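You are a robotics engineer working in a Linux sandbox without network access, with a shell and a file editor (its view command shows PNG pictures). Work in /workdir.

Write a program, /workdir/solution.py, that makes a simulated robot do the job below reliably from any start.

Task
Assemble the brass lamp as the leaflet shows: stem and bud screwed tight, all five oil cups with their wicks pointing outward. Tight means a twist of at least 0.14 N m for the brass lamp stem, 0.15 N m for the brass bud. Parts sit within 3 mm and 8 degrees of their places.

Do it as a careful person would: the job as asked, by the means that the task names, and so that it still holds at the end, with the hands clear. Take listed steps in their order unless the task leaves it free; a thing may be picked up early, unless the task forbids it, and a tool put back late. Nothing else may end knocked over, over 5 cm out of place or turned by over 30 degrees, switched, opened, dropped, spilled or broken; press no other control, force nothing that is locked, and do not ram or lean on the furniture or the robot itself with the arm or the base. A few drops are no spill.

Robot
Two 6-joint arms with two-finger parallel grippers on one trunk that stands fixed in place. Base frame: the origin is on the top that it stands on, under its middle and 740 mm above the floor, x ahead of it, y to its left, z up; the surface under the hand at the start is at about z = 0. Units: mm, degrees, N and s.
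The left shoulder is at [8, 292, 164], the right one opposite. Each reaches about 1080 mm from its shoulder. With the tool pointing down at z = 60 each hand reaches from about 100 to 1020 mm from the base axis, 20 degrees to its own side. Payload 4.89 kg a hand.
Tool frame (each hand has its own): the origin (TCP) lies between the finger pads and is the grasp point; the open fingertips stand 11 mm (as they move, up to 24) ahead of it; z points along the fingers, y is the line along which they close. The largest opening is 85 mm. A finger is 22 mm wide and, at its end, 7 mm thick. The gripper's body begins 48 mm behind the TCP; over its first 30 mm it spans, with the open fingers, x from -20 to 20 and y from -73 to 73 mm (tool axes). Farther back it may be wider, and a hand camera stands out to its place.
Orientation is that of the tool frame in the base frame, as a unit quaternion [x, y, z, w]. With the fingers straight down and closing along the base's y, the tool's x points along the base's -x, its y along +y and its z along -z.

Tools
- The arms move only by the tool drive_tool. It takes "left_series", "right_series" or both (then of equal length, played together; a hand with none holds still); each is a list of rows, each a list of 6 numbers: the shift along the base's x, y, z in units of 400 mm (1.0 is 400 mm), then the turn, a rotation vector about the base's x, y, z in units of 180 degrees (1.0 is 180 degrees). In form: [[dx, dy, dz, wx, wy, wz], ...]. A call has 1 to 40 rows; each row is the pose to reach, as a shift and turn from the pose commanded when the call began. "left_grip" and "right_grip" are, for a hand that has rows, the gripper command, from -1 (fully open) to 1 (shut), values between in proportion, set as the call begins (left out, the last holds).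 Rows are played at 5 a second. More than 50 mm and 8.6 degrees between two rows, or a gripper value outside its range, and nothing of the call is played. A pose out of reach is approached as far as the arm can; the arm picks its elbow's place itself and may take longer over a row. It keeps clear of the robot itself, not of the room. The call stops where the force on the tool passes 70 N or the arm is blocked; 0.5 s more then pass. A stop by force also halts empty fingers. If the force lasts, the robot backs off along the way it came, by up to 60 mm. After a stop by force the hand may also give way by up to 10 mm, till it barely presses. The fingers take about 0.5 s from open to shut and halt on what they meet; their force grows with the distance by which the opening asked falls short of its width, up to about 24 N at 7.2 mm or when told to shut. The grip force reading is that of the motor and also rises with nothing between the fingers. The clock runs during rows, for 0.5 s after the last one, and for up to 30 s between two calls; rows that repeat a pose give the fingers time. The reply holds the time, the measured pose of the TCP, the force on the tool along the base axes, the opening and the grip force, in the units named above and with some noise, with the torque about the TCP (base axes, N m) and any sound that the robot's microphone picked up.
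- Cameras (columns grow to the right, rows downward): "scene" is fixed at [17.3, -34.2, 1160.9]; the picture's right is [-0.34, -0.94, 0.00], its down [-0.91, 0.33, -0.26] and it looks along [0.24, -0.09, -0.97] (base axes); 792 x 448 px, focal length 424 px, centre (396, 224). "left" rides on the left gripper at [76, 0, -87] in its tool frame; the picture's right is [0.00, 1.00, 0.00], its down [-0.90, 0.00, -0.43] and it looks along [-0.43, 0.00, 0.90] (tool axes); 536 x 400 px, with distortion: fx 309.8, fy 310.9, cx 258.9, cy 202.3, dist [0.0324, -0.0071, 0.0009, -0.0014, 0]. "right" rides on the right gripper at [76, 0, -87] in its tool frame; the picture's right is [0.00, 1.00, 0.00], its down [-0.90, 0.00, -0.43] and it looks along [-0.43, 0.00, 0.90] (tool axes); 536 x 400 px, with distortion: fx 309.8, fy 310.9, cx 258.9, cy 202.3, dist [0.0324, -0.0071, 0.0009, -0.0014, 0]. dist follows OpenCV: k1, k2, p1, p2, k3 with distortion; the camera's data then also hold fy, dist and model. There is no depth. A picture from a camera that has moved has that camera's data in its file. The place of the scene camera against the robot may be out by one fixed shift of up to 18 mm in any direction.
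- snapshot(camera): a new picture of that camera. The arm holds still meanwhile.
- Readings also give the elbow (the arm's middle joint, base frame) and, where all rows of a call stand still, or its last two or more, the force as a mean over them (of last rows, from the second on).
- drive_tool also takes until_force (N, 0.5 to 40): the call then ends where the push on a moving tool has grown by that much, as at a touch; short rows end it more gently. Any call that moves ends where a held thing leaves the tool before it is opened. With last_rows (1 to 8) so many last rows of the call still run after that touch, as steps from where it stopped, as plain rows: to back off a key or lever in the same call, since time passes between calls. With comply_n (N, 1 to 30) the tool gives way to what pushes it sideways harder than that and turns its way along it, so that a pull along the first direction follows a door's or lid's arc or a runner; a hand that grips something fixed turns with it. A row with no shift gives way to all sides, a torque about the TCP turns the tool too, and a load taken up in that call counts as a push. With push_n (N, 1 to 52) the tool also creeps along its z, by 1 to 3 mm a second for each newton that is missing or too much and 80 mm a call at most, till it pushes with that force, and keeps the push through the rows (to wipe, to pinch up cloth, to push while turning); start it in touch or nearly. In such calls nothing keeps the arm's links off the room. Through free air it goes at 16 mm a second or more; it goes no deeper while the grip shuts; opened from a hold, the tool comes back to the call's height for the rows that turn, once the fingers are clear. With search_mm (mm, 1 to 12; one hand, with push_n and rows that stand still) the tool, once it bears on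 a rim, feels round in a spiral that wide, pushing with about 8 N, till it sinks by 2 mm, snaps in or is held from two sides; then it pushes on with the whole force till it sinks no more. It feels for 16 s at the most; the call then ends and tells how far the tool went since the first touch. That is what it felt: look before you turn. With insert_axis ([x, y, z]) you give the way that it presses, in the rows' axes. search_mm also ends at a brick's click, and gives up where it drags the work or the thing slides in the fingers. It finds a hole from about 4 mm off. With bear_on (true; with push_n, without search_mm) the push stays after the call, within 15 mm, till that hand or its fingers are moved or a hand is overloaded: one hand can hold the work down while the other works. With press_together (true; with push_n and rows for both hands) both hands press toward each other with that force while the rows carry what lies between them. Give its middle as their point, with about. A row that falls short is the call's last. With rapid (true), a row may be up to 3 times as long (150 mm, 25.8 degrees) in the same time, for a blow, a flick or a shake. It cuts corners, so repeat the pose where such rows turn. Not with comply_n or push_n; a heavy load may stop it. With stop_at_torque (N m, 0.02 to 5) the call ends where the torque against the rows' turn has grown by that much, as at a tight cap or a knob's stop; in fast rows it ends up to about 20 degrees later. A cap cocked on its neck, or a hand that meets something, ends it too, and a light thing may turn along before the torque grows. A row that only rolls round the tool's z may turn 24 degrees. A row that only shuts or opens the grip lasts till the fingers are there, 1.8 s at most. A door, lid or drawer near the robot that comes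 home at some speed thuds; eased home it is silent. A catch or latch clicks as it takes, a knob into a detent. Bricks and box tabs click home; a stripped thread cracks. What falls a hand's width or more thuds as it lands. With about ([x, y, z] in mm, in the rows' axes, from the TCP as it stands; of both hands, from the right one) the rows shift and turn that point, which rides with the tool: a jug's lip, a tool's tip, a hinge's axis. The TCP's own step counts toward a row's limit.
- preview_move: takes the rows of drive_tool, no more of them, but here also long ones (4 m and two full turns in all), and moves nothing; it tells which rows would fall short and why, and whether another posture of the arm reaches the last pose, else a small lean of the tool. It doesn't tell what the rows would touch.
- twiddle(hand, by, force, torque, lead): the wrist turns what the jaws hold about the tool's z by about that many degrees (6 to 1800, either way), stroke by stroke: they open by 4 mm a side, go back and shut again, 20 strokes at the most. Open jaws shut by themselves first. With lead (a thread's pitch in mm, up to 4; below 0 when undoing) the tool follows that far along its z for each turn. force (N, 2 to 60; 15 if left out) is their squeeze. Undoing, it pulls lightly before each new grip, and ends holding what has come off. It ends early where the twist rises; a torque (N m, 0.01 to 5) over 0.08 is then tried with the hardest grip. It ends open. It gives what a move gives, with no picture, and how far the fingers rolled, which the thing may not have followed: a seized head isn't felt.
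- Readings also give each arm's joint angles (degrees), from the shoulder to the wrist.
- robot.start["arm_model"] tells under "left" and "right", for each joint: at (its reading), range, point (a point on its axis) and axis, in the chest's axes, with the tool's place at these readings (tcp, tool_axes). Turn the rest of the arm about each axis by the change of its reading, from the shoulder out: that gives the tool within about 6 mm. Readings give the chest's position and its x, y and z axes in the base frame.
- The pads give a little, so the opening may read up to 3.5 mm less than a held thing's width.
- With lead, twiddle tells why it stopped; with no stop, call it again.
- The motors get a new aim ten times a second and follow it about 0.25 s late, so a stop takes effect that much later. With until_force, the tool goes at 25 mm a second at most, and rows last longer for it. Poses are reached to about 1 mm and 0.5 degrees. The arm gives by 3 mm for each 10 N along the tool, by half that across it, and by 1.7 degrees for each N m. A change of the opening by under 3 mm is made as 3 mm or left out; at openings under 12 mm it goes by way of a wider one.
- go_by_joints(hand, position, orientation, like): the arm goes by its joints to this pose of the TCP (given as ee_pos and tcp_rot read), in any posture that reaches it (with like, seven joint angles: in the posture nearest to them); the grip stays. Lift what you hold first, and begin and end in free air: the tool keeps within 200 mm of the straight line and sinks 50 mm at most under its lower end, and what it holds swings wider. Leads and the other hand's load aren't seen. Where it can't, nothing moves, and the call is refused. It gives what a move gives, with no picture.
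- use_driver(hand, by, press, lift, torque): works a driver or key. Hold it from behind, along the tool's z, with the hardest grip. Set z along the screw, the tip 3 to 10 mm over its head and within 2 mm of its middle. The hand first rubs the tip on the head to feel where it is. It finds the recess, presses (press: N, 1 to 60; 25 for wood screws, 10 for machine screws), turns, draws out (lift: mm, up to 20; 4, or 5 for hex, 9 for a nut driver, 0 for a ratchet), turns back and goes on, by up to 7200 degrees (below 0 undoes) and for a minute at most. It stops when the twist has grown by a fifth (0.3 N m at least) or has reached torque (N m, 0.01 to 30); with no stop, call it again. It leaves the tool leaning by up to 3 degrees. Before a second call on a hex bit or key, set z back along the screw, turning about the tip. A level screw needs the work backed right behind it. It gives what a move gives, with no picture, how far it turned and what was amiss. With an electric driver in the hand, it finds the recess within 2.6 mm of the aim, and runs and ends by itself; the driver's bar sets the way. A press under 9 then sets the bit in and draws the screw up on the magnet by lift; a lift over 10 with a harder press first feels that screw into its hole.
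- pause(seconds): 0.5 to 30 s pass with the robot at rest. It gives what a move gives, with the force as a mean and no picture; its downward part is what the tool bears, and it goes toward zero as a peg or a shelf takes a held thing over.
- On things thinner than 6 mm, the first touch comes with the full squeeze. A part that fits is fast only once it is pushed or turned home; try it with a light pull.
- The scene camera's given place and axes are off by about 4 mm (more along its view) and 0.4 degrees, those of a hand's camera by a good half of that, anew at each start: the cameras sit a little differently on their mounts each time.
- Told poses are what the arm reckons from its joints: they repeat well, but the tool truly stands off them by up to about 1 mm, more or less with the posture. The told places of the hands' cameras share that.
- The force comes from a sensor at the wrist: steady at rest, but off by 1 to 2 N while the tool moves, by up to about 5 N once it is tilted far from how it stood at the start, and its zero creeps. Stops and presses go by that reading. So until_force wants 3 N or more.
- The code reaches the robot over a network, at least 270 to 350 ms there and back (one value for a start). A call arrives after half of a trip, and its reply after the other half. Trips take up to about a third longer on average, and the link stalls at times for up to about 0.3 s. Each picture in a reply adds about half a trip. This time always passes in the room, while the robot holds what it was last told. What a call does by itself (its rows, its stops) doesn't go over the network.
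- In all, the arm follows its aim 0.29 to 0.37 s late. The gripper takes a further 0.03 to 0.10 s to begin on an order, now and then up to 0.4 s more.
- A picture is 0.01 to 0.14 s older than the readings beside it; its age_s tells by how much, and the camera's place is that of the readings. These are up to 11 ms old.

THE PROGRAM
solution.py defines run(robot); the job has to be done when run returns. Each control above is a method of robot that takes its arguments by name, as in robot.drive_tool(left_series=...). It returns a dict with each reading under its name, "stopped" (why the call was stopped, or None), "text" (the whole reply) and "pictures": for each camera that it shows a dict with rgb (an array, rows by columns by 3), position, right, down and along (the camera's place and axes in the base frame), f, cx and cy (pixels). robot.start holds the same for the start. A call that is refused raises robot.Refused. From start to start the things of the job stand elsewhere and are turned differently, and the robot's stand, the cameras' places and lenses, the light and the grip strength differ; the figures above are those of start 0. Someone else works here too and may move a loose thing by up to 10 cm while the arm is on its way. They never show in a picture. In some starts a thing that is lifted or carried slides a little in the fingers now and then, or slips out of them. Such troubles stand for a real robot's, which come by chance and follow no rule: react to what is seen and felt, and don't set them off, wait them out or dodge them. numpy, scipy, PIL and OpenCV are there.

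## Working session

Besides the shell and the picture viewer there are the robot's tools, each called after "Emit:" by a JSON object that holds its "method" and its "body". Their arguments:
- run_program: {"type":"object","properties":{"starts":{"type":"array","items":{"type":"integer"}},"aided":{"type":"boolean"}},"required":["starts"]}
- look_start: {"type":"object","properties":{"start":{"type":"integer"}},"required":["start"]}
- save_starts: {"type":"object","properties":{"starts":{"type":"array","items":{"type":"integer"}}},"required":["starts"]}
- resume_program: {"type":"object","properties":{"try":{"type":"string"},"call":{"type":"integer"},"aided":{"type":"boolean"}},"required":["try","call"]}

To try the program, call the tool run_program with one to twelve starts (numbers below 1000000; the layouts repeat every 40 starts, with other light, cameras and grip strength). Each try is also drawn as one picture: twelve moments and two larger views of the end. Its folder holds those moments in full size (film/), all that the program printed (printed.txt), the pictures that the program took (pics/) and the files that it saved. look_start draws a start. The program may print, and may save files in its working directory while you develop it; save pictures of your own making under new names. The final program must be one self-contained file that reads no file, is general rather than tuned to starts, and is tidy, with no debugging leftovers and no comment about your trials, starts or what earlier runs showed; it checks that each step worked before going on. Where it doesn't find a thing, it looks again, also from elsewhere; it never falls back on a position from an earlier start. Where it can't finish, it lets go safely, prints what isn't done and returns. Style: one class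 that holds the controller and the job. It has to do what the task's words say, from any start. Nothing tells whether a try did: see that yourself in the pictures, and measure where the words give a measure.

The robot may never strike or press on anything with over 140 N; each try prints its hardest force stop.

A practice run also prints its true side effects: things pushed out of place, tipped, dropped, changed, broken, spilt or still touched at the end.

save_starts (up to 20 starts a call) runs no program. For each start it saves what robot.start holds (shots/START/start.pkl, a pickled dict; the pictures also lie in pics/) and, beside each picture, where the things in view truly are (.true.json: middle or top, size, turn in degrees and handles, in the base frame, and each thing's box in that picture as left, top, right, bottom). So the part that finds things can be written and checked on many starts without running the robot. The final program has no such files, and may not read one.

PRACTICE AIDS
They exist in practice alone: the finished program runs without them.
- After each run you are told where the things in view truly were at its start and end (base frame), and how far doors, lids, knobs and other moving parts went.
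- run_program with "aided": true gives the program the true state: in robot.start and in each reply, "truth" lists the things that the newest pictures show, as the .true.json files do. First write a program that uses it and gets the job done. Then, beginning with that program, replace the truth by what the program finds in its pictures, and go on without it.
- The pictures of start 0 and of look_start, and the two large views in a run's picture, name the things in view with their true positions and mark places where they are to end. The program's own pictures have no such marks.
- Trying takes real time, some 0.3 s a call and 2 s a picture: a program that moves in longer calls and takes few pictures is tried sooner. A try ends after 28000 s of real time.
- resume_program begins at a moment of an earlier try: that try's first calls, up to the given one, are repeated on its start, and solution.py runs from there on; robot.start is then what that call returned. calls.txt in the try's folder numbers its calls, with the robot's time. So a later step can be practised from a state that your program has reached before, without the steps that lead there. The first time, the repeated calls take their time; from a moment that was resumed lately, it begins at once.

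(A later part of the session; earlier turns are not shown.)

```bash
cd /workdir && wc -l src/*.py && cat src/a_geometry.py src/b_shapes.py
```

```text
  207 src/a_geometry.py
  138 src/b_shapes.py
  413 src/c_vision.py
  267 src/d_motion.py
  506 src/e_job.py
 1531 total
"""Assembles the brass lamp: stem, bracket, bud and five oil cups.

Poses are 4x4 matrices in the base frame; lengths are in mm and angles in degrees.
"""
import functools
import itertools
from types import SimpleNamespace

import cv2
import numpy as np
from scipy import ndimage, sparse
from scipy.spatial.transform import Rotation

X, Y, Z = np.eye(3)
HANDS = ("left", "right")
OTHER = {"left": "right", "right": "left"}


# ---------------------------------------------------------------- poses

def shift(*offset):
    pose = np.eye(4)
    pose[:3, 3] = np.hstack(offset)
    return pose


def turn(axis, angle=1.0):
    pose = np.eye(4)
    pose[:3, :3] = cv2.Rodrigues(np.radians(angle) * np.asarray(axis, float))[0]
    return pose


def invert(pose):
    return np.linalg.inv(pose)


def carry(pose, points):
    """Points moved by a pose, or by each of a stack of poses."""
    points = np.asarray(points, float)
    if pose.ndim == 2:
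        return points @ pose[:3, :3].T + pose[:3, 3]
    return points @ pose[:, :3, :3].transpose(0, 2, 1) + pose[:, None, :3, 3]


def length(vectors):
    return np.sqrt((np.asarray(vectors, float) ** 2).sum(-1))


def unit(vectors):
    return vectors / np.maximum(length(vectors), 1e-9)[..., None]


def rotation_between(start, end):
    """The rotation vector, in base axes, that turns one pose into another."""
    return Rotation.from_matrix(end[:3, :3] @ start[:3, :3].T).as_rotvec(degrees=True)


def heading(vector):
    return np.degrees(np.arctan2(vector[1], vector[0]))


def level(angle):
    return np.array([np.cos(np.radians(angle)), np.sin(np.radians(angle)), 0.0])


def wrap(angle, period=360.0):
    return (angle + period / 2) % period - period / 2


def lean(pose):
    """The angle between a pose's z and the vertical."""
    return np.degrees(np.arccos(np.clip(pose[..., 2, 2], -1, 1)))


def blend(start, end, share):
    """The pose part of the way along the straight move between two poses."""
    pose = turn(rotation_between(start, end), share) @ start
    pose[:3, 3] = start[:3, 3] + share * (end[:3, 3] - start[:3, 3])
    return pose


def grid(*axes):
    return np.stack(np.meshgrid(*axes, indexing="ij"), -1).reshape(-1, len(axes))


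def resample(path, step):
    path = np.asarray(path, float)
    pieces = [np.linspace(a, b, max(int(np.ceil(length(b - a) / step)), 1), endpoint=False) for a, b in zip(path, path[1:])]
    return np.vstack(pieces + [path[-1:]])


DOWN = np.diag([-1.0, 1.0, -1.0, 1.0])


# ---------------------------------------------------------------- the arms

UPPER_ARM, FOREARM, WRIST, TOOL = 425.0, 392.0, 100.0, 242.0
SHOULDER_OFFSET, FOREARM_OFFSET, WRIST_OFFSET = 138.0, 7.0, 134.0
JOINT_RANGE = np.array([[-165, 165], [-90, 107], [14, 158], [-60, 268], [15, 165], [-170, 170]])


def arm_points(arm, joints):
    """The joints' places and the tool's pose for each row of six joint angles."""
    swing, shoulder, elbow, pitch, yaw, roll = np.radians(np.atleast_2d(joints)).T[:, :, None]
    ahead = np.cos(swing) * X + arm.side * np.sin(swing) * Y
    aside = arm.side * np.cross(Z, ahead)
    slope = shoulder + elbow - pitch
    wrist_axis = np.cos(slope) * ahead - np.sin(slope) * Z
    tool_z = np.cos(yaw) * aside - np.sin(yaw) * (np.sin(slope) * ahead + np.cos(slope) * Z)
    tool_x = -np.cos(roll) * wrist_axis - arm.side * np.sin(roll) * np.cross(tool_z, wrist_axis)
    upper = UPPER_ARM * (np.sin(shoulder) * ahead + np.cos(shoulder) * Z)
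    fore = FOREARM * (np.sin(shoulder + elbow) * ahead + np.cos(shoulder + elbow) * Z)
    at = SimpleNamespace(aside=aside, wrist_axis=wrist_axis, tool_z=tool_z)
    at.base = arm.base + 0 * ahead
    at.shoulder = at.base + SHOULDER_OFFSET * aside
    at.upper_end = at.shoulder + upper
    at.elbow = at.base + upper + FOREARM_OFFSET * aside
    at.fore_end = at.elbow + fore
    at.wrist = at.base + upper + fore + WRIST_OFFSET * aside
    at.flange = at.wrist + WRIST * wrist_axis
    at.tool = np.tile(np.eye(4), (len(ahead), 1, 1))
    at.tool[:, :3] = np.stack([tool_x, np.cross(tool_z, tool_x), tool_z, at.flange + TOOL * tool_z], -1)
    return at


def arm_joints(arm, tools):
    """The joint angles, elbow up, for each tool pose, and whether the arm reaches it."""
    tools = np.asarray(tools).reshape(-1, 4, 4)
    tool_x, tool_z = tools[:, :3, 0], tools[:, :3, 2]
    flange = tools[:, :3, 3] - TOOL * tool_z - arm.base
    radius = length(flange[:, :2])
    swing = arm.side * np.arctan2(flange[:, 1], flange[:, 0]) - np.arcsin(np.minimum(WRIST_OFFSET / radius, 1))
    ahead = np.cos(swing)[:, None] * X + arm.side * np.sin(swing)[:, None] * Y
    yaw = np.arccos(np.clip((tool_z * arm.side * np.cross(Z, ahead)).sum(1), -1, 1))
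    slope = np.arctan2(-(tool_z * ahead).sum(1), -tool_z[:, 2])
    wrist_axis = np.cos(slope)[:, None] * ahead - np.sin(slope)[:, None] * Z
    wrist = flange - WRIST * wrist_axis
    out, up = (wrist * ahead).sum(1), wrist[:, 2]
    bend = (out ** 2 + up ** 2 - UPPER_ARM ** 2 - FOREARM ** 2) / (2 * UPPER_ARM * FOREARM)
    elbow = np.arccos(np.clip(bend, -1, 1))
    shoulder = np.arctan2(out, up) - np.arctan2(FOREARM * np.sin(elbow), UPPER_ARM + FOREARM * np.cos(elbow))
    roll = arm.side * np.arctan2(-(np.cross(wrist_axis, tool_x) * tool_z).sum(1), -(wrist_axis * tool_x).sum(1))
    joints = np.degrees(np.stack([swing, shoulder, elbow, shoulder + elbow - slope, yaw, roll], 1))
    joints[:, 0] = wrap(joints[:, 0])
    within = ((joints > JOINT_RANGE[:, 0]) & (joints < JOINT_RANGE[:, 1])).all(1)
    return joints, within & (radius > WRIST_OFFSET + 25)


def arm_links(at):
    """The links as capsules (end, end, radius), from the base out to the gripper's body."""
    return [(at.base - 170 * Z, at.base - 130 * Z, 74), (at.base - 100 * Z, at.base + 20 * Z, 60),
            (at.base + 38 * at.aside, at.shoulder + 20 * at.aside, 60), (at.shoulder, at.upper_end, 50),
            (at.elbow + 20 * at.aside, at.upper_end + 9 * at.aside, 55), (at.elbow, at.fore_end, 40),
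            (at.fore_end - 20 * at.aside, at.wrist, 42), (at.wrist - 20 * at.wrist_axis, at.flange, 42),
            (at.flange - 20 * at.tool_z, at.flange + (TOOL - 100) * at.tool_z, 42)]


def capsule_distance(points, start, end, radius):
    line = end - start
    share = np.clip(((points - start) * line).sum(-1) / (line * line).sum(-1), 0, 1)
    return length(points - start - share[..., None] * line) - radius


def box_distance(points, low, high):
    beyond = np.maximum(np.asarray(low) - points, points - np.asarray(high))
    return length(np.maximum(beyond, 0)) + np.minimum(beyond.max(-1), 0)


MAST = [(np.array([0.0, 0, 0]), np.array([0.0, 0, 60]), 48),
        (np.array([-90.0, 0, 120]), np.array([30.0, 0, 125]), 28),
        (np.array([-15.0, 0, 125]), np.array([-140.0, 0, 1000]), 22),
        (np.array([-140.0, 0, 1050]), np.array([30.0, 0, 1100]), 90)]


# ---------------------------------------------------------------- the gripper

FULL_OPENING = 85.0


def fingertip(opening):
    """How far the fingertips stand ahead of the TCP."""
    return np.interp(opening, [0, 26, 42, 60, 72, 85], [24.0, 23.6, 22.1, 18.6, 15.3, 10.9])


def finger_blocks(opening):
    """The corners of convex blocks that make up the two fingers, in the tool frame."""
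    tip, half = fingertip(opening), opening / 2
    sections = [(tip, 7, half, half + 7), (tip - 4, 11, half, half + 7), (tip - 8, 11, half, half + 10),
                (tip - 24, 11, half, half + 14), (tip - 38, 14, half, half + 22),
                (tip - 48, 19, half + 2, half + 31), (-62, 20, 14, 63 + 0.12 * opening)]
    rings = [[(sx * x, y, z) for sx in (-1, 1) for y in (inner, outer)] for z, x, inner, outer in sections]
    return [np.array(near + far) * (1, side, 1) for side in (-1, 1) for near, far in zip(rings, rings[1:])]


@functools.cache
def gripper_points(opening):
    """Points on the fingers, the body and the camera, in the tool frame."""
    points = []
    for block in finger_blocks(opening):
        step = 6 if block[0, 2] > 0 else 13
        for ring in np.linspace(block[:4], block[4:], int((block[0, 2] - block[4, 2]) / step) + 1, endpoint=False):
            points.append(resample(ring[[0, 1, 3, 2, 0]], step + 2)[:-1])
    points.append(grid((-20, 0, 20), (-28, -14, 0, 14, 28), (-48,)))
    points.append(grid((-20, 0, 20), (-70, -45, 45, 70), (-80,)))
    points.append([(x, y, z) for x, z in ((52, -92), (76, -80), (100, -69), (112, -95), (90, -125), (60, -135))
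                   for y in (-24, 0, 24)])
    return np.vstack(points)
# ---------------------------------------------------------------- the shapes of things
# A part's z runs up its axis from its lowest point; a cup's spout and one arm of the bracket point along x.
# The lamp, as far as it is built, is one thing: its kind is a tuple of places, each (kind of part, socket).

BRASS, WOOD, WHITE = 0.53, 0.2, 0.0
SEAT_HEIGHTS = {"foot": 0.0, "stem": 36.0, "bracket": 121.0, "bud": 147.0, "cup": 130.0}
SOCKET_CIRCLE = 68.0
BOARD_SIZE, BOARD_TOP = (280, 240), 20.0
LEAFLET_SIZE, LEAFLET_DEPTH = (326, 420), 193.0
LEAFLET_FACE = turn(Y, -54) @ shift(LEAFLET_SIZE[0] / 2, 0, 0)
PROFILES = {
    "foot": [(0, 0), (74, 0), (74, 4.4), (73, 6.4), (71, 7.6), (66, 8), (64.5, 10.3), (61, 13), (50, 19.4), (34, 22.5), (32, 27),
             (19, 32.5), (19, 36), (4, 36), (4, 46), (3, 47), (0, 47)],
    "stem": [(0, 0), (16, 0), (16, 5), (12, 9.2), (12, 14), (8, 19), (8, 26.3), (13, 30.2), (8, 34.5), (9, 42.5), (14.7, 49.5),
             (14.7, 73.5), (9.4, 77.8), (14, 81.4), (14, 85), (4.9, 85), (4.9, 109.8), (4, 110.4), (4, 119.2), (3, 120.8),
             (0, 120.8)],
    "hub": [(5.3, 13), (5.3, 0), (15, 0), (15, 10), (14.8, 24.3), (14.1, 26), (5.3, 26), (5.3, 13)],
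    "socket": [(0, 3), (2.8, 3.4), (8.4, 8.3), (8.4, 20), (4.2, 20), (4.2, 9), (0, 9)],
    "arm": [(13, 0, 6.1), (26, 0, 8.7), (42, 0, 4.5), (53, 0, 5.9), (61.3, 0, 12)],
    "bud": [(0, 0), (12, 0), (12, 3.1), (8.8, 6.3), (8.9, 9.1), (13.2, 15), (13.1, 25.6), (8.4, 34.4), (3.8, 40), (1.2, 45.6),
            (0, 45.6)],
    "cup": [(0, 0), (3, 0), (3.9, 1), (3.9, 11.2), (8, 11.2), (16.2, 14.5), (20, 18.7), (21.1, 29.2), (19.4, 29.2),
            (18.4, 20.3), (12, 16), (0, 15)],
    "spout": [(0, 9), (8, 6.8), (16, 4.3), (24, 1.4), (32, 0)],
    "wick": [(-7.9, 3.8, 17.9), (11.2, -0.1, 20.2), (31.1, 0, 32.4)],
}
RADII = {"arm": 2.75, "wick": 1.65}
SPINS = {"cup": 360, "bracket": 72}


def lathe(profile, swell=lambda radius, height, angle: 0):
    """A surface of revolution, as rings of points."""
    radius, height = resample(profile, 4).T[:, :, None]
    angle = np.linspace(-np.pi, np.pi, 4 * int(radius.max() ** 0.5 * 3.4), endpoint=False)
    radius = radius + swell(radius, height, angle)
    return np.stack(np.broadcast_arrays(radius * np.cos(angle), radius * np.sin(angle), height), -1)


def rod(path, radius):
    """A round rod along a path, as rings of points."""
    path = resample(path, 3)
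    across = unit(np.cross(Y, np.gradient(path, axis=0)))
    angle = np.linspace(0, 2 * np.pi, 16, endpoint=False)[:, None]
    rings = path[:, None] + radius * (np.cos(angle) * across[:, None] + np.sin(angle) * Y)
    return np.concatenate([0 * rings[:1] + path[0], rings, 0 * rings[:1] + path[-1]])


def slab(width, depth, thickness):
    outline = resample(np.array([(1, -1), (1, 1), (-1, 1), (-1, -1), (1, -1)]) * (width / 2, depth / 2), 8)[:-1]
    return np.array([np.insert(outline * scale, 2, z, axis=1) for scale, z in ((0, 0), (1, 0), (1, thickness), (0, thickness))])


def spout(radius, height, angle):
    return np.interp(np.degrees(np.abs(angle)), *np.transpose(PROFILES["spout"])) \
        * np.clip((height - 19) / 10.2, 0, 1) * np.clip((radius - 12) / 6, 0, 1)


def mesh_edges(rings, colour):
    """Each edge of a mesh as a row: middle, direction, the normals of its two faces, colour."""
    beside = np.roll(rings, -1, 1)
    normals = unit(np.cross(beside[:-1] - rings[1:], beside[1:] - rings[:-1]))
    groups = [(rings[1:-1], beside[1:-1], normals[:-1], normals[1:]), (rings[:-1], rings[1:], np.roll(normals, 1, 1), normals)]
    return np.vstack([np.concatenate([(a + b) / 2, b - a, first, second, 0 * a[..., :1] + colour], -1).reshape(-1, 13)
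                      for a, b, first, second in groups])


def mesh_skin(rings, step):
    """Points that cover a mesh."""
    rings = np.concatenate([rings, rings[:, :1]], 1)
    around = int(length(np.diff(rings, axis=1)).max() / step + 1) * (rings.shape[1] - 1)
    bands = np.vstack([np.linspace(a, b, int(length(b - a).max() / step) + 2) for a, b in zip(rings, rings[1:])])
    return ndimage.zoom(bands, (1, around / rings.shape[1], 1), order=1).reshape(-1, 3)


def distances_from(solid):
    """For each cell of a block, how many cells away the nearest solid one is."""
    nearest = ndimage.distance_transform_edt(~solid, return_distances=False, return_indices=True)
    return np.sqrt(sum((found - own).astype(np.float32) ** 2 for found, own in zip(nearest, np.indices(solid.shape, np.int32, True))))


def make_shape(meshes, step, spin):
    """Edges, surface points and a distance table of a thing that looks alike after a turn by spin."""
    skin = np.vstack([mesh_skin(rings, step) for rings, _ in meshes])
    edges = np.vstack([mesh_edges(rings, colour) for rings, colour in meshes])
    cell, corner = 1.4 * step, skin.min(0) - 30
    solid = np.zeros(np.ceil((skin.max(0) + 30 - corner) / cell).astype(int), bool)
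    solid[tuple(np.round((skin - corner) / cell).astype(int).T)] = True
    table = distances_from(ndimage.binary_fill_holes(solid)) * cell
    middle = np.array([0, 0, skin[:, 2].max() / 2])
    return SimpleNamespace(
        skin=skin, step=step, edges=edges, table=table.astype(np.float16), cell=cell, corner=corner, spin=spin,
        middle=middle, size=length(skin - middle).max(), colour=meshes[0][1],
        points=skin[np.unique(np.round(skin / 4).astype(int) @ (1, 1 << 12, 1 << 24), return_index=True)[1]])


def seat_of(kind, socket):
    """The pose of a part in the lamp's frame."""
    return turn(Z, 72 * socket) @ shift(SOCKET_CIRCLE * (kind == "cup"), 0, SEAT_HEIGHTS[kind])


def meshes_of(kind):
    if isinstance(kind, tuple):
        return [(carry(seat_of(*place), rings), colour) for place in kind for rings, colour in meshes_of(place[0])]
    if kind == "cup":
        return [(lathe(PROFILES["cup"], spout), BRASS), (rod(PROFILES["wick"], RADII["wick"]), WHITE)]
    if kind == "bracket":
        arm = [rod(PROFILES["arm"], RADII["arm"]), lathe(PROFILES["socket"]) + SOCKET_CIRCLE * X]
        return [(lathe(PROFILES["hub"]), BRASS)] + [(carry(turn(Z, 72 * k), rings), BRASS) for k in range(5) for rings in arm]
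    if kind == "board":
        return [(slab(*BOARD_SIZE, BOARD_TOP), WOOD)]
    if kind == "leaflet":
        return [(carry(LEAFLET_FACE, slab(*LEAFLET_SIZE, 1)), WHITE)]
    return [(lathe(PROFILES[kind]), BRASS)]


@functools.lru_cache(9)
def shape_of(kind):
    if isinstance(kind, tuple):
        return make_shape(meshes_of(kind), 1.2, max(SPINS.get(part, 0) for part, _ in kind))
    return make_shape(meshes_of(kind), {"bracket": 0.8, "board": 2.0, "leaflet": 4.0}.get(kind, 0.6), SPINS.get(kind, 0))


def make_thing(kind, pose):
    return SimpleNamespace(kind=kind, pose=pose, shape=shape_of(kind))


def middle_of(thing):
    return carry(thing.pose, thing.shape.middle)


def thing_distance(thing, points):
    """The distance from points to a thing."""
    shape = thing.shape
    cells = (carry(invert(thing.pose), points) - shape.corner) / shape.cell
    nearest = np.clip(cells, 0, np.array(shape.table.shape) - 1)
    distance = shape.table[tuple(np.moveaxis(np.round(nearest).astype(int), -1, 0))].astype(float)
    beyond = length(cells - nearest) * shape.cell
    return np.sqrt(distance ** 2 + beyond * (beyond + 1.7 * np.minimum(distance, 35)))
```

```bash
cd /workdir && cat src/c_vision.py
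```

```text
# ---------------------------------------------------------------- pictures

FAR = 1e4


def camera_pose(picture):
    pose = shift(picture["position"])
    pose[:3, :3] = Rotation.from_matrix(np.stack([picture[axis] for axis in ("right", "down", "along")], 1)).as_matrix()
    return pose


def grown(image, pixels):
    return cv2.dilate(image.astype(np.uint8) if image.dtype == bool else image, np.ones((2 * pixels + 1,) * 2, np.uint8))


def make_view(picture, pose, slack):
    """A picture without lens distortion and colour cast; its camera's pose may be out by the slack."""
    lens = np.array([[picture["f"], 0, picture["cx"]], [0, picture.get("fy", picture["f"]), picture["cy"]], [0, 0, 1]])
    rgb = cv2.undistort(np.asarray(picture["rgb"], np.float32), lens, np.array(picture.get("dist", [0.0] * 5)))
    rgb = cv2.GaussianBlur(rgb, (0, 0), 0.6) + 4
    greys = rgb[(rgb.min(2) > 0.78 * rgb.max(2)) & (rgb.min(2) > 50) & (rgb.max(2) < 235)]
    glare = (rgb[..., 0] > 245) & (rgb[..., 1] > 235)
    if len(greys):
        rgb /= np.median(greys / greys.mean(1, keepdims=True), 0)
    yellow = (rgb[..., 1] - rgb[..., 2]) / (rgb[..., 0] + 8)
    hidden = np.ones(yellow.shape, np.uint8)
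    hidden[9:-9, 12:-12] = 0
    return SimpleNamespace(pose=pose, slack=slack, lens=lens, rgb=rgb, yellow=yellow, hidden=hidden, maps=[],
                           brassy=grown((yellow > 0.33) | glare, 2), nearest=np.full(yellow.shape, FAR, np.float32))


def altered(record, **changes):
    return SimpleNamespace(**{**vars(record), **changes})


def project(view, points):
    """The pixels and the depths of points in a view."""
    local = carry(invert(view.pose), points)
    depth = np.maximum(local[..., 2], 1e-3)
    return np.clip(local[..., :2] / depth[..., None], -9, 9) * np.diag(view.lens)[:2] + view.lens[:2, 2], depth


def pixel_values(image, pixels, outside=0):
    index = np.round(pixels).astype(int)
    within = np.clip(index, 0, np.array(image.shape[1::-1]) - 1)
    return np.where((index == within).all(-1), image[within[..., 1], within[..., 0]], outside)


def shows(view, points):
    """Which points a view would show, as far as it is known what stands in the way."""
    pixels, depth = project(view, points)
    return (pixel_values(view.hidden, pixels, 1) == 0) & (depth > 30) & (depth < pixel_values(view.nearest, pixels) + 2)


def hide(view, blocks):
    """Marks the pixels behind convex blocks as hidden."""
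    mask = np.zeros_like(view.hidden)
    for block in blocks:
        pixels, depth = project(view, block)
        if (depth > 15).sum() > 2:
            cv2.fillConvexPoly(mask, cv2.convexHull(np.round(pixels[depth > 15]).astype(np.int32)), 1)
    view.hidden |= grown(mask, 3)


def depth_map(view, thing):
    """The depth of a thing in squares of some pixels, drawn back by one square, and the squares' size."""
    pixels, depth = project(view, carry(thing.pose, thing.shape.skin))
    square = max(1.3 * thing.shape.step * view.lens[0, 0] / max(depth.min(), 0.5 * np.median(depth), 60), 1)
    size = np.ceil(np.array(view.hidden.shape) / square).astype(int) + 1
    cells = np.round(pixels / square).astype(int)
    within = (cells[:, 0] >= 0) & (cells[:, 0] < size[1]) & (cells[:, 1] >= 0) & (cells[:, 1] < size[0])
    nearest = np.full(size.prod(), FAR, np.float32)
    np.minimum.at(nearest, cells[within] @ (1, size[1]), depth[within].astype(np.float32))
    return grown(nearest.reshape(size), 1), square


def visible_edges(view, thing):
    """The rows of a thing's edges that show in a view, with a last column that marks those on an outline."""
    edges = thing.shape.edges
    sight = carry(invert(thing.pose), view.pose[:3, 3]) - edges[:, :3]
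    first, second = (edges[:, 6:9] * sight).sum(1) > 0, (edges[:, 9:12] * sight).sum(1) > 0
    crease = first & ((edges[:, 6:9] * edges[:, 9:12]).sum(1) < 0.75)
    edges = np.column_stack([edges, first != second])[(first != second) | crease]
    points = carry(thing.pose, edges[:, :3])
    shown = shows(view, points)
    if thing.shape.colour == BRASS:
        (pixels, depth), (nearest, square) = project(view, points), depth_map(view, thing)
        shown &= depth < pixel_values(nearest, pixels / square) + 0.6
    return edges[shown]


def screened(view, known):
    """A view that knows how deep the known things lie and leaves the brass edges among them aside."""
    view = altered(view, maps=[], nearest=view.nearest.copy(), brass_known=np.zeros(view.hidden.shape, bool))
    known = [thing for thing in known if shows(view, carry(thing.pose, thing.shape.points[::7])).any()]
    for thing in known:
        nearest, square = depth_map(view, thing)
        nearest = cv2.warpAffine(nearest, square * np.eye(2, 3), view.hidden.shape[::-1], flags=cv2.INTER_NEAREST)
        view.nearest = np.minimum(view.nearest, nearest)
        view.brass_known |= (nearest < FAR) & (thing.shape.colour != WOOD)
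    lines = np.zeros_like(view.hidden)
    for thing in known:
        if thing.shape.colour == BRASS:
            edges = visible_edges(view, thing)
            ends = [project(view, carry(thing.pose, edges[:, :3] + side * edges[:, 3:6]))[0] for side in (-0.5, 0.5)]
            cv2.polylines(lines, np.round(np.stack(ends, 1)).astype(np.int32), False, 1, 3)
    view.hidden = view.hidden | lines
    return view


# ---------------------------------------------------------------- fitting edges

def clearness(contrast, fading):
    """How much an edge counts: most where the yellow fades across it as it should."""
    contrast = np.maximum(contrast - 0.5, 0)
    return contrast / (contrast + 4) * np.clip(0.55 + 8 * fading, 0.15, 1)


def seek_edges(view, thing, edges, reach):
    """Looks across each of a thing's edges for one in the picture.

    Gives the edges' places, the directions of the search, how far along them the picture's edges lie, how
    clear those are, the edges' lengths as seen and the size of a pixel there.
    """
    points = carry(thing.pose, edges[:, :3])
    along, outward = edges[:, 3:6] @ thing.pose[:3, :3].T, (edges[:, 6:9] + edges[:, 9:12]) @ thing.pose[:3, :3].T
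    across = np.cross(along, unit(points - view.pose[:3, 3]))
    lengths = length(across)
    across = unit(across) * np.where((across * outward).sum(1) < 0, -1, 1)[:, None]
    pixels = project(view, points)[0]
    tangent = unit(project(view, points + 0.1 * along)[0] - pixels)
    normal = tangent[:, ::-1] * (1, -1)
    scale = ((project(view, points + 0.1 * across)[0] - pixels) * normal).sum(1) * 10
    normal, scale = normal * np.sign(scale)[:, None], np.maximum(np.abs(scale), 1e-3)
    reach = max(reach, 1.2 / np.median(scale))
    half = int(2 * reach * np.median(scale)) + 5
    steps = np.arange(-half, half + 1) / 2
    grid = (pixels[:, None, None] + steps[:, None, None] * normal[:, None, None]
            + np.array([-1.5, 0, 1.5])[:, None] * tangent[:, None, None]).astype(np.float32)
    rgb, yellow = (cv2.remap(image, grid.reshape(len(grid), -1, 2), None, cv2.INTER_LINEAR).reshape(*grid.shape[:3], -1)
                   for image in (view.rgb, view.yellow))
    strength = length((rgb[:, 2:] - rgb[:, :-2]).mean(2))
    askew = length(rgb[:, 1:-1, 2] - rgb[:, 1:-1, 0]) / 3
    fading = (yellow[:, :-2] - yellow[:, 2:]).mean((2, 3)) * (np.where(edges[:, 12] == WHITE, -1, 1) * edges[:, 13])[:, None]
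    clear = clearness(strength - 1.5 * askew - ndimage.minimum_filter1d(strength, 11), fading)
    before, peak, after = strength[:, :-2], strength[:, 1:-1], strength[:, 2:]
    offsets = (steps[2:-2] + 0.25 * (after - before) / np.maximum(2 * peak - before - after, 1e-3)) / scale[:, None]
    clear = clear[:, 1:-1] * (peak >= before) * (peak > after) * (pixel_values(view.hidden, grid[:, 2:-2, 1], 1) == 0)
    best = np.arange(len(points)), (clear * np.exp(-(offsets / reach) ** 2)).argmax(1)
    offset, clear = np.clip(offsets[best], -2 * reach, 2 * reach), clear[best]
    return SimpleNamespace(points=points, across=across, offset=offset, lengths=lengths,
                           weight=lengths * clear / (1 + (2.5 * offset / reach) ** 2) ** 2 / reach ** 2,
                           agreed=lengths @ (clear * np.exp(-(offset / np.maximum(0.8, 1 / scale)) ** 2)))


def brass_share(thing, views):
    """How much of a part's outline is filled with brass or its glare."""
    points = carry(thing.pose, thing.shape.points)
    filled = np.hstack([pixel_values(view.brassy, project(view, points[shows(view, points)])[0]) for view in views])
    return (filled.sum() + 1) / (len(filled) + 1)


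def small_move(twist, about):
    return shift(about + twist[3:]) @ turn(twist[:3]) @ shift(-about)


FREE = (30, 30, 30, 30, 30, 30)
UPRIGHT = (0.2, 0.2, 30, 30, 30, 30)


def fit(thing, views, doubt=FREE, reaches=(3, 2, 1.5, 1, 1, 1), expected=None, mount=None):
    """The thing moved so that its edges lie on those in the views, with the quality and the evidence of that fit.

    Doubt tells how far its pose may be from the expected one, as three angles and three lengths; mount, if
    given, tells the same of the camera's seat on the hand.
    """
    thing, views = make_thing(thing.kind, thing.pose), [altered(view) for view in views]
    stiffness = np.hstack([doubt, mount or [1e-3] * 6] + [[view.slack] * 3 for view in views]) ** -2.0
    moved = np.zeros(len(stiffness))
    if expected is not None:
        moved[:6] = *rotation_between(expected, thing.pose), *(middle_of(thing) - carry(expected, thing.shape.middle))
    for count, reach in enumerate(reaches):
        if count % 2 == 0:
            shown = [visible_edges(view, thing) for view in views]
        matrix, vector, agreed, extent = np.diag(stiffness), -stiffness * moved, 0, 1e-6
        for k, (view, edges) in enumerate(zip(views, shown)):
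            if len(edges):
                found = seek_edges(view, thing, edges, reach)
                slopes = np.zeros((len(edges), len(moved)))
                slopes[:, :3] = np.radians(np.cross(found.points - middle_of(thing), found.across))
                slopes[:, 3:6], slopes[:, 12 + 3 * k:15 + 3 * k] = found.across, -found.across
                slopes[:, 6:9] = np.radians(np.cross(found.across, found.points - view.pose[:3, 3])) @ view.pose[:3, :3]
                slopes[:, 9:12] = -found.across @ view.pose[:3, :3]
                matrix += slopes.T @ (slopes * found.weight[:, None])
                vector += slopes.T @ (found.weight * found.offset)
                agreed, extent = agreed + found.agreed, extent + found.lengths.sum()
        step = np.linalg.solve(matrix, vector)
        moved += step
        thing.pose = small_move(step[:6], middle_of(thing)) @ thing.pose
        for view, offset in zip(views, step[12:].reshape(-1, 3)):
            view.pose = shift(offset) @ view.pose @ small_move(step[6:12], np.zeros(3))
    thing.quality = agreed / extent * (brass_share(thing, views) if thing.shape.colour == BRASS else 1)
    thing.evidence = (thing.quality - 0.16) * extent / len(views) - (stiffness * moved ** 2)[:6].sum() / 4
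    thing.mount_error, thing.views = small_move(moved[6:12], np.zeros(3)), views
    return thing


# ---------------------------------------------------------------- recognising parts

def all_directions(count):
    height, angle = np.linspace(1, -1, count), np.arange(count) * np.pi * (3 - 5 ** 0.5)
    return np.stack([np.sqrt(1 - height ** 2) * np.cos(angle), np.sqrt(1 - height ** 2) * np.sin(angle), height], 1)


def tipped_to(direction):
    """The shortest turn that takes z into a direction."""
    return turn(unit(np.cross(Z, direction) + 1e-6 * X), np.degrees(np.arccos(np.clip(direction[2], -1, 1))))


SIGHTS, BALL = all_directions(300), all_directions(20)
SAMPLES, CHANCE = 90, 0.3


@functools.cache
def attitudes(kind):
    """The ways a part may lie, each with its middle above the origin and its lowest point at height 0."""
    shape = shape_of(kind)
    counts = {"cup": (160, 20), "bracket": (300, 9), "stem": (600, 1), "bud": (300, 1)}
    count, spins = counts.get(kind, (1, max(shape.spin // 6, 1)))
    poses = np.array([tipped_to(direction) @ turn(Z, shape.spin * k / spins) @ shift(-shape.middle)
                      for direction in all_directions(count) for k in range(spins)])
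    poses[:, 2, 3] = -(poses[:, 2, :3] @ shape.points.T).min(1)
    return poses


@functools.lru_cache(1500)
def aspect(kind, sight):
    """Edges, spread evenly, that show from one of the SIGHTS, each with the length it stands for."""
    thing = make_thing(kind, np.eye(4))
    view = SimpleNamespace(pose=shift(thing.shape.middle + max(220, 2.5 * thing.shape.size) * SIGHTS[sight]) @ tipped_to(-SIGHTS[sight]),
                           lens=np.array([[300.0, 0, 150], [0, 300, 150], [0, 0, 1]]),
                           hidden=np.zeros((300, 300)), nearest=np.full((300, 300), FAR))
    edges = visible_edges(view, thing)
    along = np.cumsum(length(np.cross(edges[:, 3:6], SIGHTS[sight])))
    share = along[-1] / SAMPLES
    return np.column_stack([edges[np.searchsorted(along, (np.arange(SAMPLES) + 0.5) * share)], np.full(SAMPLES, share)])


def edge_maps(view):
    """How clear the edges of a view are: as outlines that face 16 ways, and as creases that face 8 ways."""
    if not view.maps:
        colour, yellow = (np.stack([cv2.Sobel(image, cv2.CV_32F, *order, scale=1 / 8) for order in ((1, 0), (0, 1))], -1)
                          for image in (view.rgb, view.yellow))
        normals = np.array([level(22.5 * k)[:2] for k in range(8)], np.float32)
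        strength = [np.linalg.norm(colour @ normal, axis=-1) for normal in normals]
        contrast = [strength[k] - strength[k - 4] + grown(-strength[k], 2) for k in range(8)]
        for side, k in itertools.product((-1, 1, 0), range(8)):
            clear = np.where(view.hidden, CHANCE, clearness(contrast[k], side * (yellow @ normals[k])))
            view.maps.append(np.round(255 * clear).astype(np.uint8))
    return view.maps


def match(view, kind, poses, shifts, cell):
    """The evidence in a view for each pose of a part under each move in the picture, and the move of each shift."""
    middles = carry(poses, [shape_of(kind).middle])[:, 0]
    sights = np.einsum("hji,hj->hi", poses[:, :3, :3], view.pose[:3, 3] - middles)
    centre, depth = project(view, middles.mean(0))
    pitch = max(cell * view.lens[0, 0] / depth, 1.5)

    def in_cells(pixels):
        return np.clip(np.round((pixels - centre) / pitch), -70, 70).astype(int)

    moves = in_cells(project(view, middles.mean(0) + shifts)[0])
    low, span = moves.min(0), np.ptp(moves, axis=0) + 1
    side = 140 + span.max()
    entries, weights = [], []
    for first in range(0, len(poses), 500):
        edges = np.array([aspect(kind, sight) for sight in (sights[first:first + 500] @ SIGHTS.T).argmax(1)])
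        pixels, ahead, beside = (project(view, carry(poses[first:first + 500], edges[..., :3] + 0.1 * offset))[0]
                                 for offset in (0, edges[..., 3:6], edges[..., 6:9] + edges[..., 9:12]))
        normal = (ahead - pixels)[..., ::-1] * (1, -1)
        normal *= np.where((((beside - pixels) * normal).sum(-1) > 0) == (edges[..., 12] != WHITE), 1, -1)[..., None]
        facing = np.round(np.arctan2(normal[..., 1], normal[..., 0]) * 8 / np.pi).astype(int) % 16
        facing = np.where(edges[..., 13] > 0, facing, 16 + facing % 8)
        entries.append(facing * side ** 2 + (in_cells(pixels) + 70) @ (1, side))
        weights.append(edges[..., 14].astype(np.float32))
    used, column = np.unique(np.vstack(entries), return_inverse=True)
    picks = sparse.csc_matrix((np.vstack(weights).ravel(), (np.arange(column.size) // SAMPLES, column.ravel())))
    to_picture = np.column_stack([pitch * np.eye(2), centre + (low - 70) * pitch])
    unblocked = view.nearest > depth - shape_of(kind).size

    def on_lattice(image):
        return cv2.warpAffine(image, to_picture, (side, side), flags=cv2.INTER_NEAREST | cv2.WARP_INVERSE_MAP)

    lattice = sum(np.float32([on_lattice(grown(image, int(blur * pitch))) for image in edge_maps(view)]) for blur in (0.55, 1.1))
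    lattice = (lattice / 510 - CHANCE) * on_lattice(unblocked.astype(np.uint8))
    windows = np.lib.stride_tricks.sliding_window_view(lattice, span[::-1], (1, 2))
    scores = 0
    for first in range(0, len(used), 3000):
        patches = windows[np.unravel_index(used[first:first + 3000], (len(lattice), side, side))]
        scores += picks[:, first:first + 3000] @ patches.reshape(len(patches), -1)
    return scores, (moves - low) @ (1, span[0])


def search(kind, views, poses, shifts, cell, tries, doubt=FREE, expected=None):
    """The best fit that comes of the most promising among the poses and shifts."""
    shape = shape_of(kind)
    matches = [match(view, kind, poses, shifts, cell) for view in views]
    poses, best = poses.copy(), np.zeros(len(poses))
    for rows in np.array_split(np.arange(len(poses)), len(poses) // 200 + 1):
        scores = sum(table[rows][:, moves] for table, moves in matches)
        poses[rows, :3, 3] += shifts[scores.argmax(1)]
        best[rows] = scores.max(1)
    poses = poses[np.argsort(-best)]
    marks = carry(poses, [shape.middle + 25 * offset for offset in (Z, -Z, X * (shape.spin > 0))])
    fits = [] if expected is None else [fit(make_thing(kind, expected), views, doubt)]
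    while len(fits) < tries and len(poses):
        fits.append(fit(make_thing(kind, poses[0]), views, doubt, cell * np.array([1.6, 1.3, 1, 0.8, 0.6, 0.5]), expected))
        apart = length(marks - marks[0]).max(1) > 3 * cell
        poses, marks = poses[apart], marks[apart]
    fits.sort(key=lambda thing: -thing.evidence)
    fits += [fit(thing, views, doubt, expected=expected) for thing in fits[:1 + tries // 4]]
    return max(fits, key=lambda thing: thing.evidence)


def recognise(kind, views, spot, span, floors):
    """The best fit of a part that lies anyhow within a span of a spot, with its lowest point between two heights."""
    cell = max(shape_of(kind).size / 16, 2.0)
    sideways, half = np.arange(-span, span + cell / 2, cell), np.ptp(floors) / 2
    shifts = grid(sideways, sideways, np.linspace(-half, half, int(half / cell * 1.4) + 2))
    best = search(kind, views, shift(spot[:2], np.mean(floors)) @ attitudes(kind), shifts, cell, 10)
    if lean(best.pose) < 4:
        standing = invert(tipped_to(best.pose[:3, 2])) @ shift(-middle_of(best)) @ best.pose
        standing = fit(make_thing(kind, shift(middle_of(best)) @ standing), views, UPRIGHT, (1.5, 1, 1, 1))
        if standing.evidence > 0.85 * best.evidence:
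            return standing
    return best


def find_lamp(kind, views, spot, span):
    """The best fit of the lamp, standing on the table within a span of a spot."""
    sideways = np.arange(-span, span + 1, 5)
    return search(kind, views, shift(spot[:2], 0) @ attitudes(kind), grid(sideways, sideways, [0]), 5, 3, (0.1, 0.1, 30, 30, 30, 0.5))


def track(thing, views, doubt, tries=6):
    """The best fit of a part that is about where it was; doubt is three angles and three lengths."""
    twists = np.random.default_rng(0).normal(size=(200 * tries, 6)) * doubt * np.linspace(0, 1.3, 200 * tries)[:, None] ** 0.5
    poses = np.array([small_move(twist, middle_of(thing)) @ thing.pose for twist in twists])
    cell = max(thing.shape.size / 30, 1.5)
    shifts = grid(*[np.array([-2, -1, 0, 1, 2]) * min(cell, spread / 2) for spread in doubt[3:]])
    return search(thing.kind, views, poses, shifts, cell, tries, doubt, thing.pose)


# ---------------------------------------------------------------- looking the table over

def find_flat(kind, views, count):
    """The boards or the leaflet: where their outline runs between their own colour and another."""
    if kind == "board":
        images = [np.clip(1.5 - np.abs(view.yellow - WOOD) / 0.08, 0, 1) for view in views]
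        frame, sizes, yaws = shift(0, 0, BOARD_TOP), BOARD_SIZE, np.arange(0, 180, 7.5)
    else:
        images = [np.where(view.yellow < 0.1, 2.5 * np.log(view.rgb[..., 2] + 10), np.nan) for view in views]
        frame, sizes, yaws = LEAFLET_FACE, LEAFLET_SIZE, np.arange(-30, 31, 5)
    images = [np.where(view.hidden, np.nan, image) for view, image in zip(views, images)]
    square = resample([(1, -1), (1, 1), (-1, 1), (-1, -1), (1, -1)], 0.3)[:-1]
    rings = carry(frame, np.insert([square * (np.array(sizes) / 2 + margin) for margin in (-16, 16)], 2, 0, axis=2))
    places, scores, found = grid(np.arange(100, 700, 20), np.arange(-640, 650, 20), [0]), [], []
    for yaw in yaws:
        points = carry(turn(Z, yaw), rings)[:, None] + places[:, None]
        steps = np.array([np.subtract(*pixel_values(image, project(view, points)[0], np.nan))
                          for view, image in zip(views, images)])
        scores.append((np.nansum(np.clip(steps, -1, 1), 0) / (np.isfinite(steps).sum(0) + 0.5)).mean(1))
    scores = np.array(scores)
    while len(found) < count and scores.max() > 0.2:
        row, column = np.unravel_index(scores.argmax(), scores.shape)
        rough = make_thing(kind, shift(places[column]) @ turn(Z, yaws[row]))
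        flat = fit(rough, views, (0.1, 0.1, 9, 30, 30, 0.3), (20, 20, 14, 14, 9, 9, 5, 5, 3, 3))
        found.append(make_thing(kind, flat.pose))
        scores[:, length(places - places[column]) < 220] = 0
    return found


def brass_spots(views, lamp):
    """The places on the table or the lamp where several views show brass that nothing known explains, largest first."""
    layers = [(np.arange(-150, 800, 6), np.arange(-800, 800, 6), (10, 20, 30, 42))]
    if lamp and len(lamp.kind) > 1:
        layers.append((*(lamp.pose[:2, 3:] + np.arange(-96, 97, 6)), (125, 140, 155, 170)))
    spots = []
    for axes in layers:
        cells, yes, no = grid(*axes), 0, 0
        for view in views:
            pixels = project(view, cells)[0]
            seen = shows(view, cells) & (pixel_values(grown(view.brass_known, 5), pixels) == 0)
            yes = yes + (seen & (pixel_values(grown(view.yellow > 0.36, 1), pixels) > 0))
            no = no + (seen & (pixel_values(view.brassy, pixels) == 0))
        filled = ((yes >= 2) & (no <= yes / 4)).reshape(*map(len, axes))
        labels, count = ndimage.label(ndimage.binary_dilation(filled, np.ones((3, 3, 7))))
        spots += [cells[filled.ravel()][labels[filled] == label] for label in range(1, count + 1)]
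    return [points.mean(0) for points in sorted(spots, key=len, reverse=True) if len(points) >= 5]


def best_views(views, spot):
    """Up to three views that show a spot well, from sides that differ."""
    probe, chosen = spot + 20 * BALL + 10 * Z, []
    rated = [(shows(view, probe).mean(), view.pose[:3, 3] - spot, view) for view in views]
    rated = [[share / length(sight), unit(sight), view] for share, sight, view in rated if share > 0.5]
    while rated and len(chosen) < 3:
        _, sight, view = rated.pop(int(np.argmax([entry[0] for entry in rated])))
        chosen.append(view)
        for entry in rated:
            entry[0] *= min(length(entry[1] - sight) + 0.3, 1)
    return chosen
```

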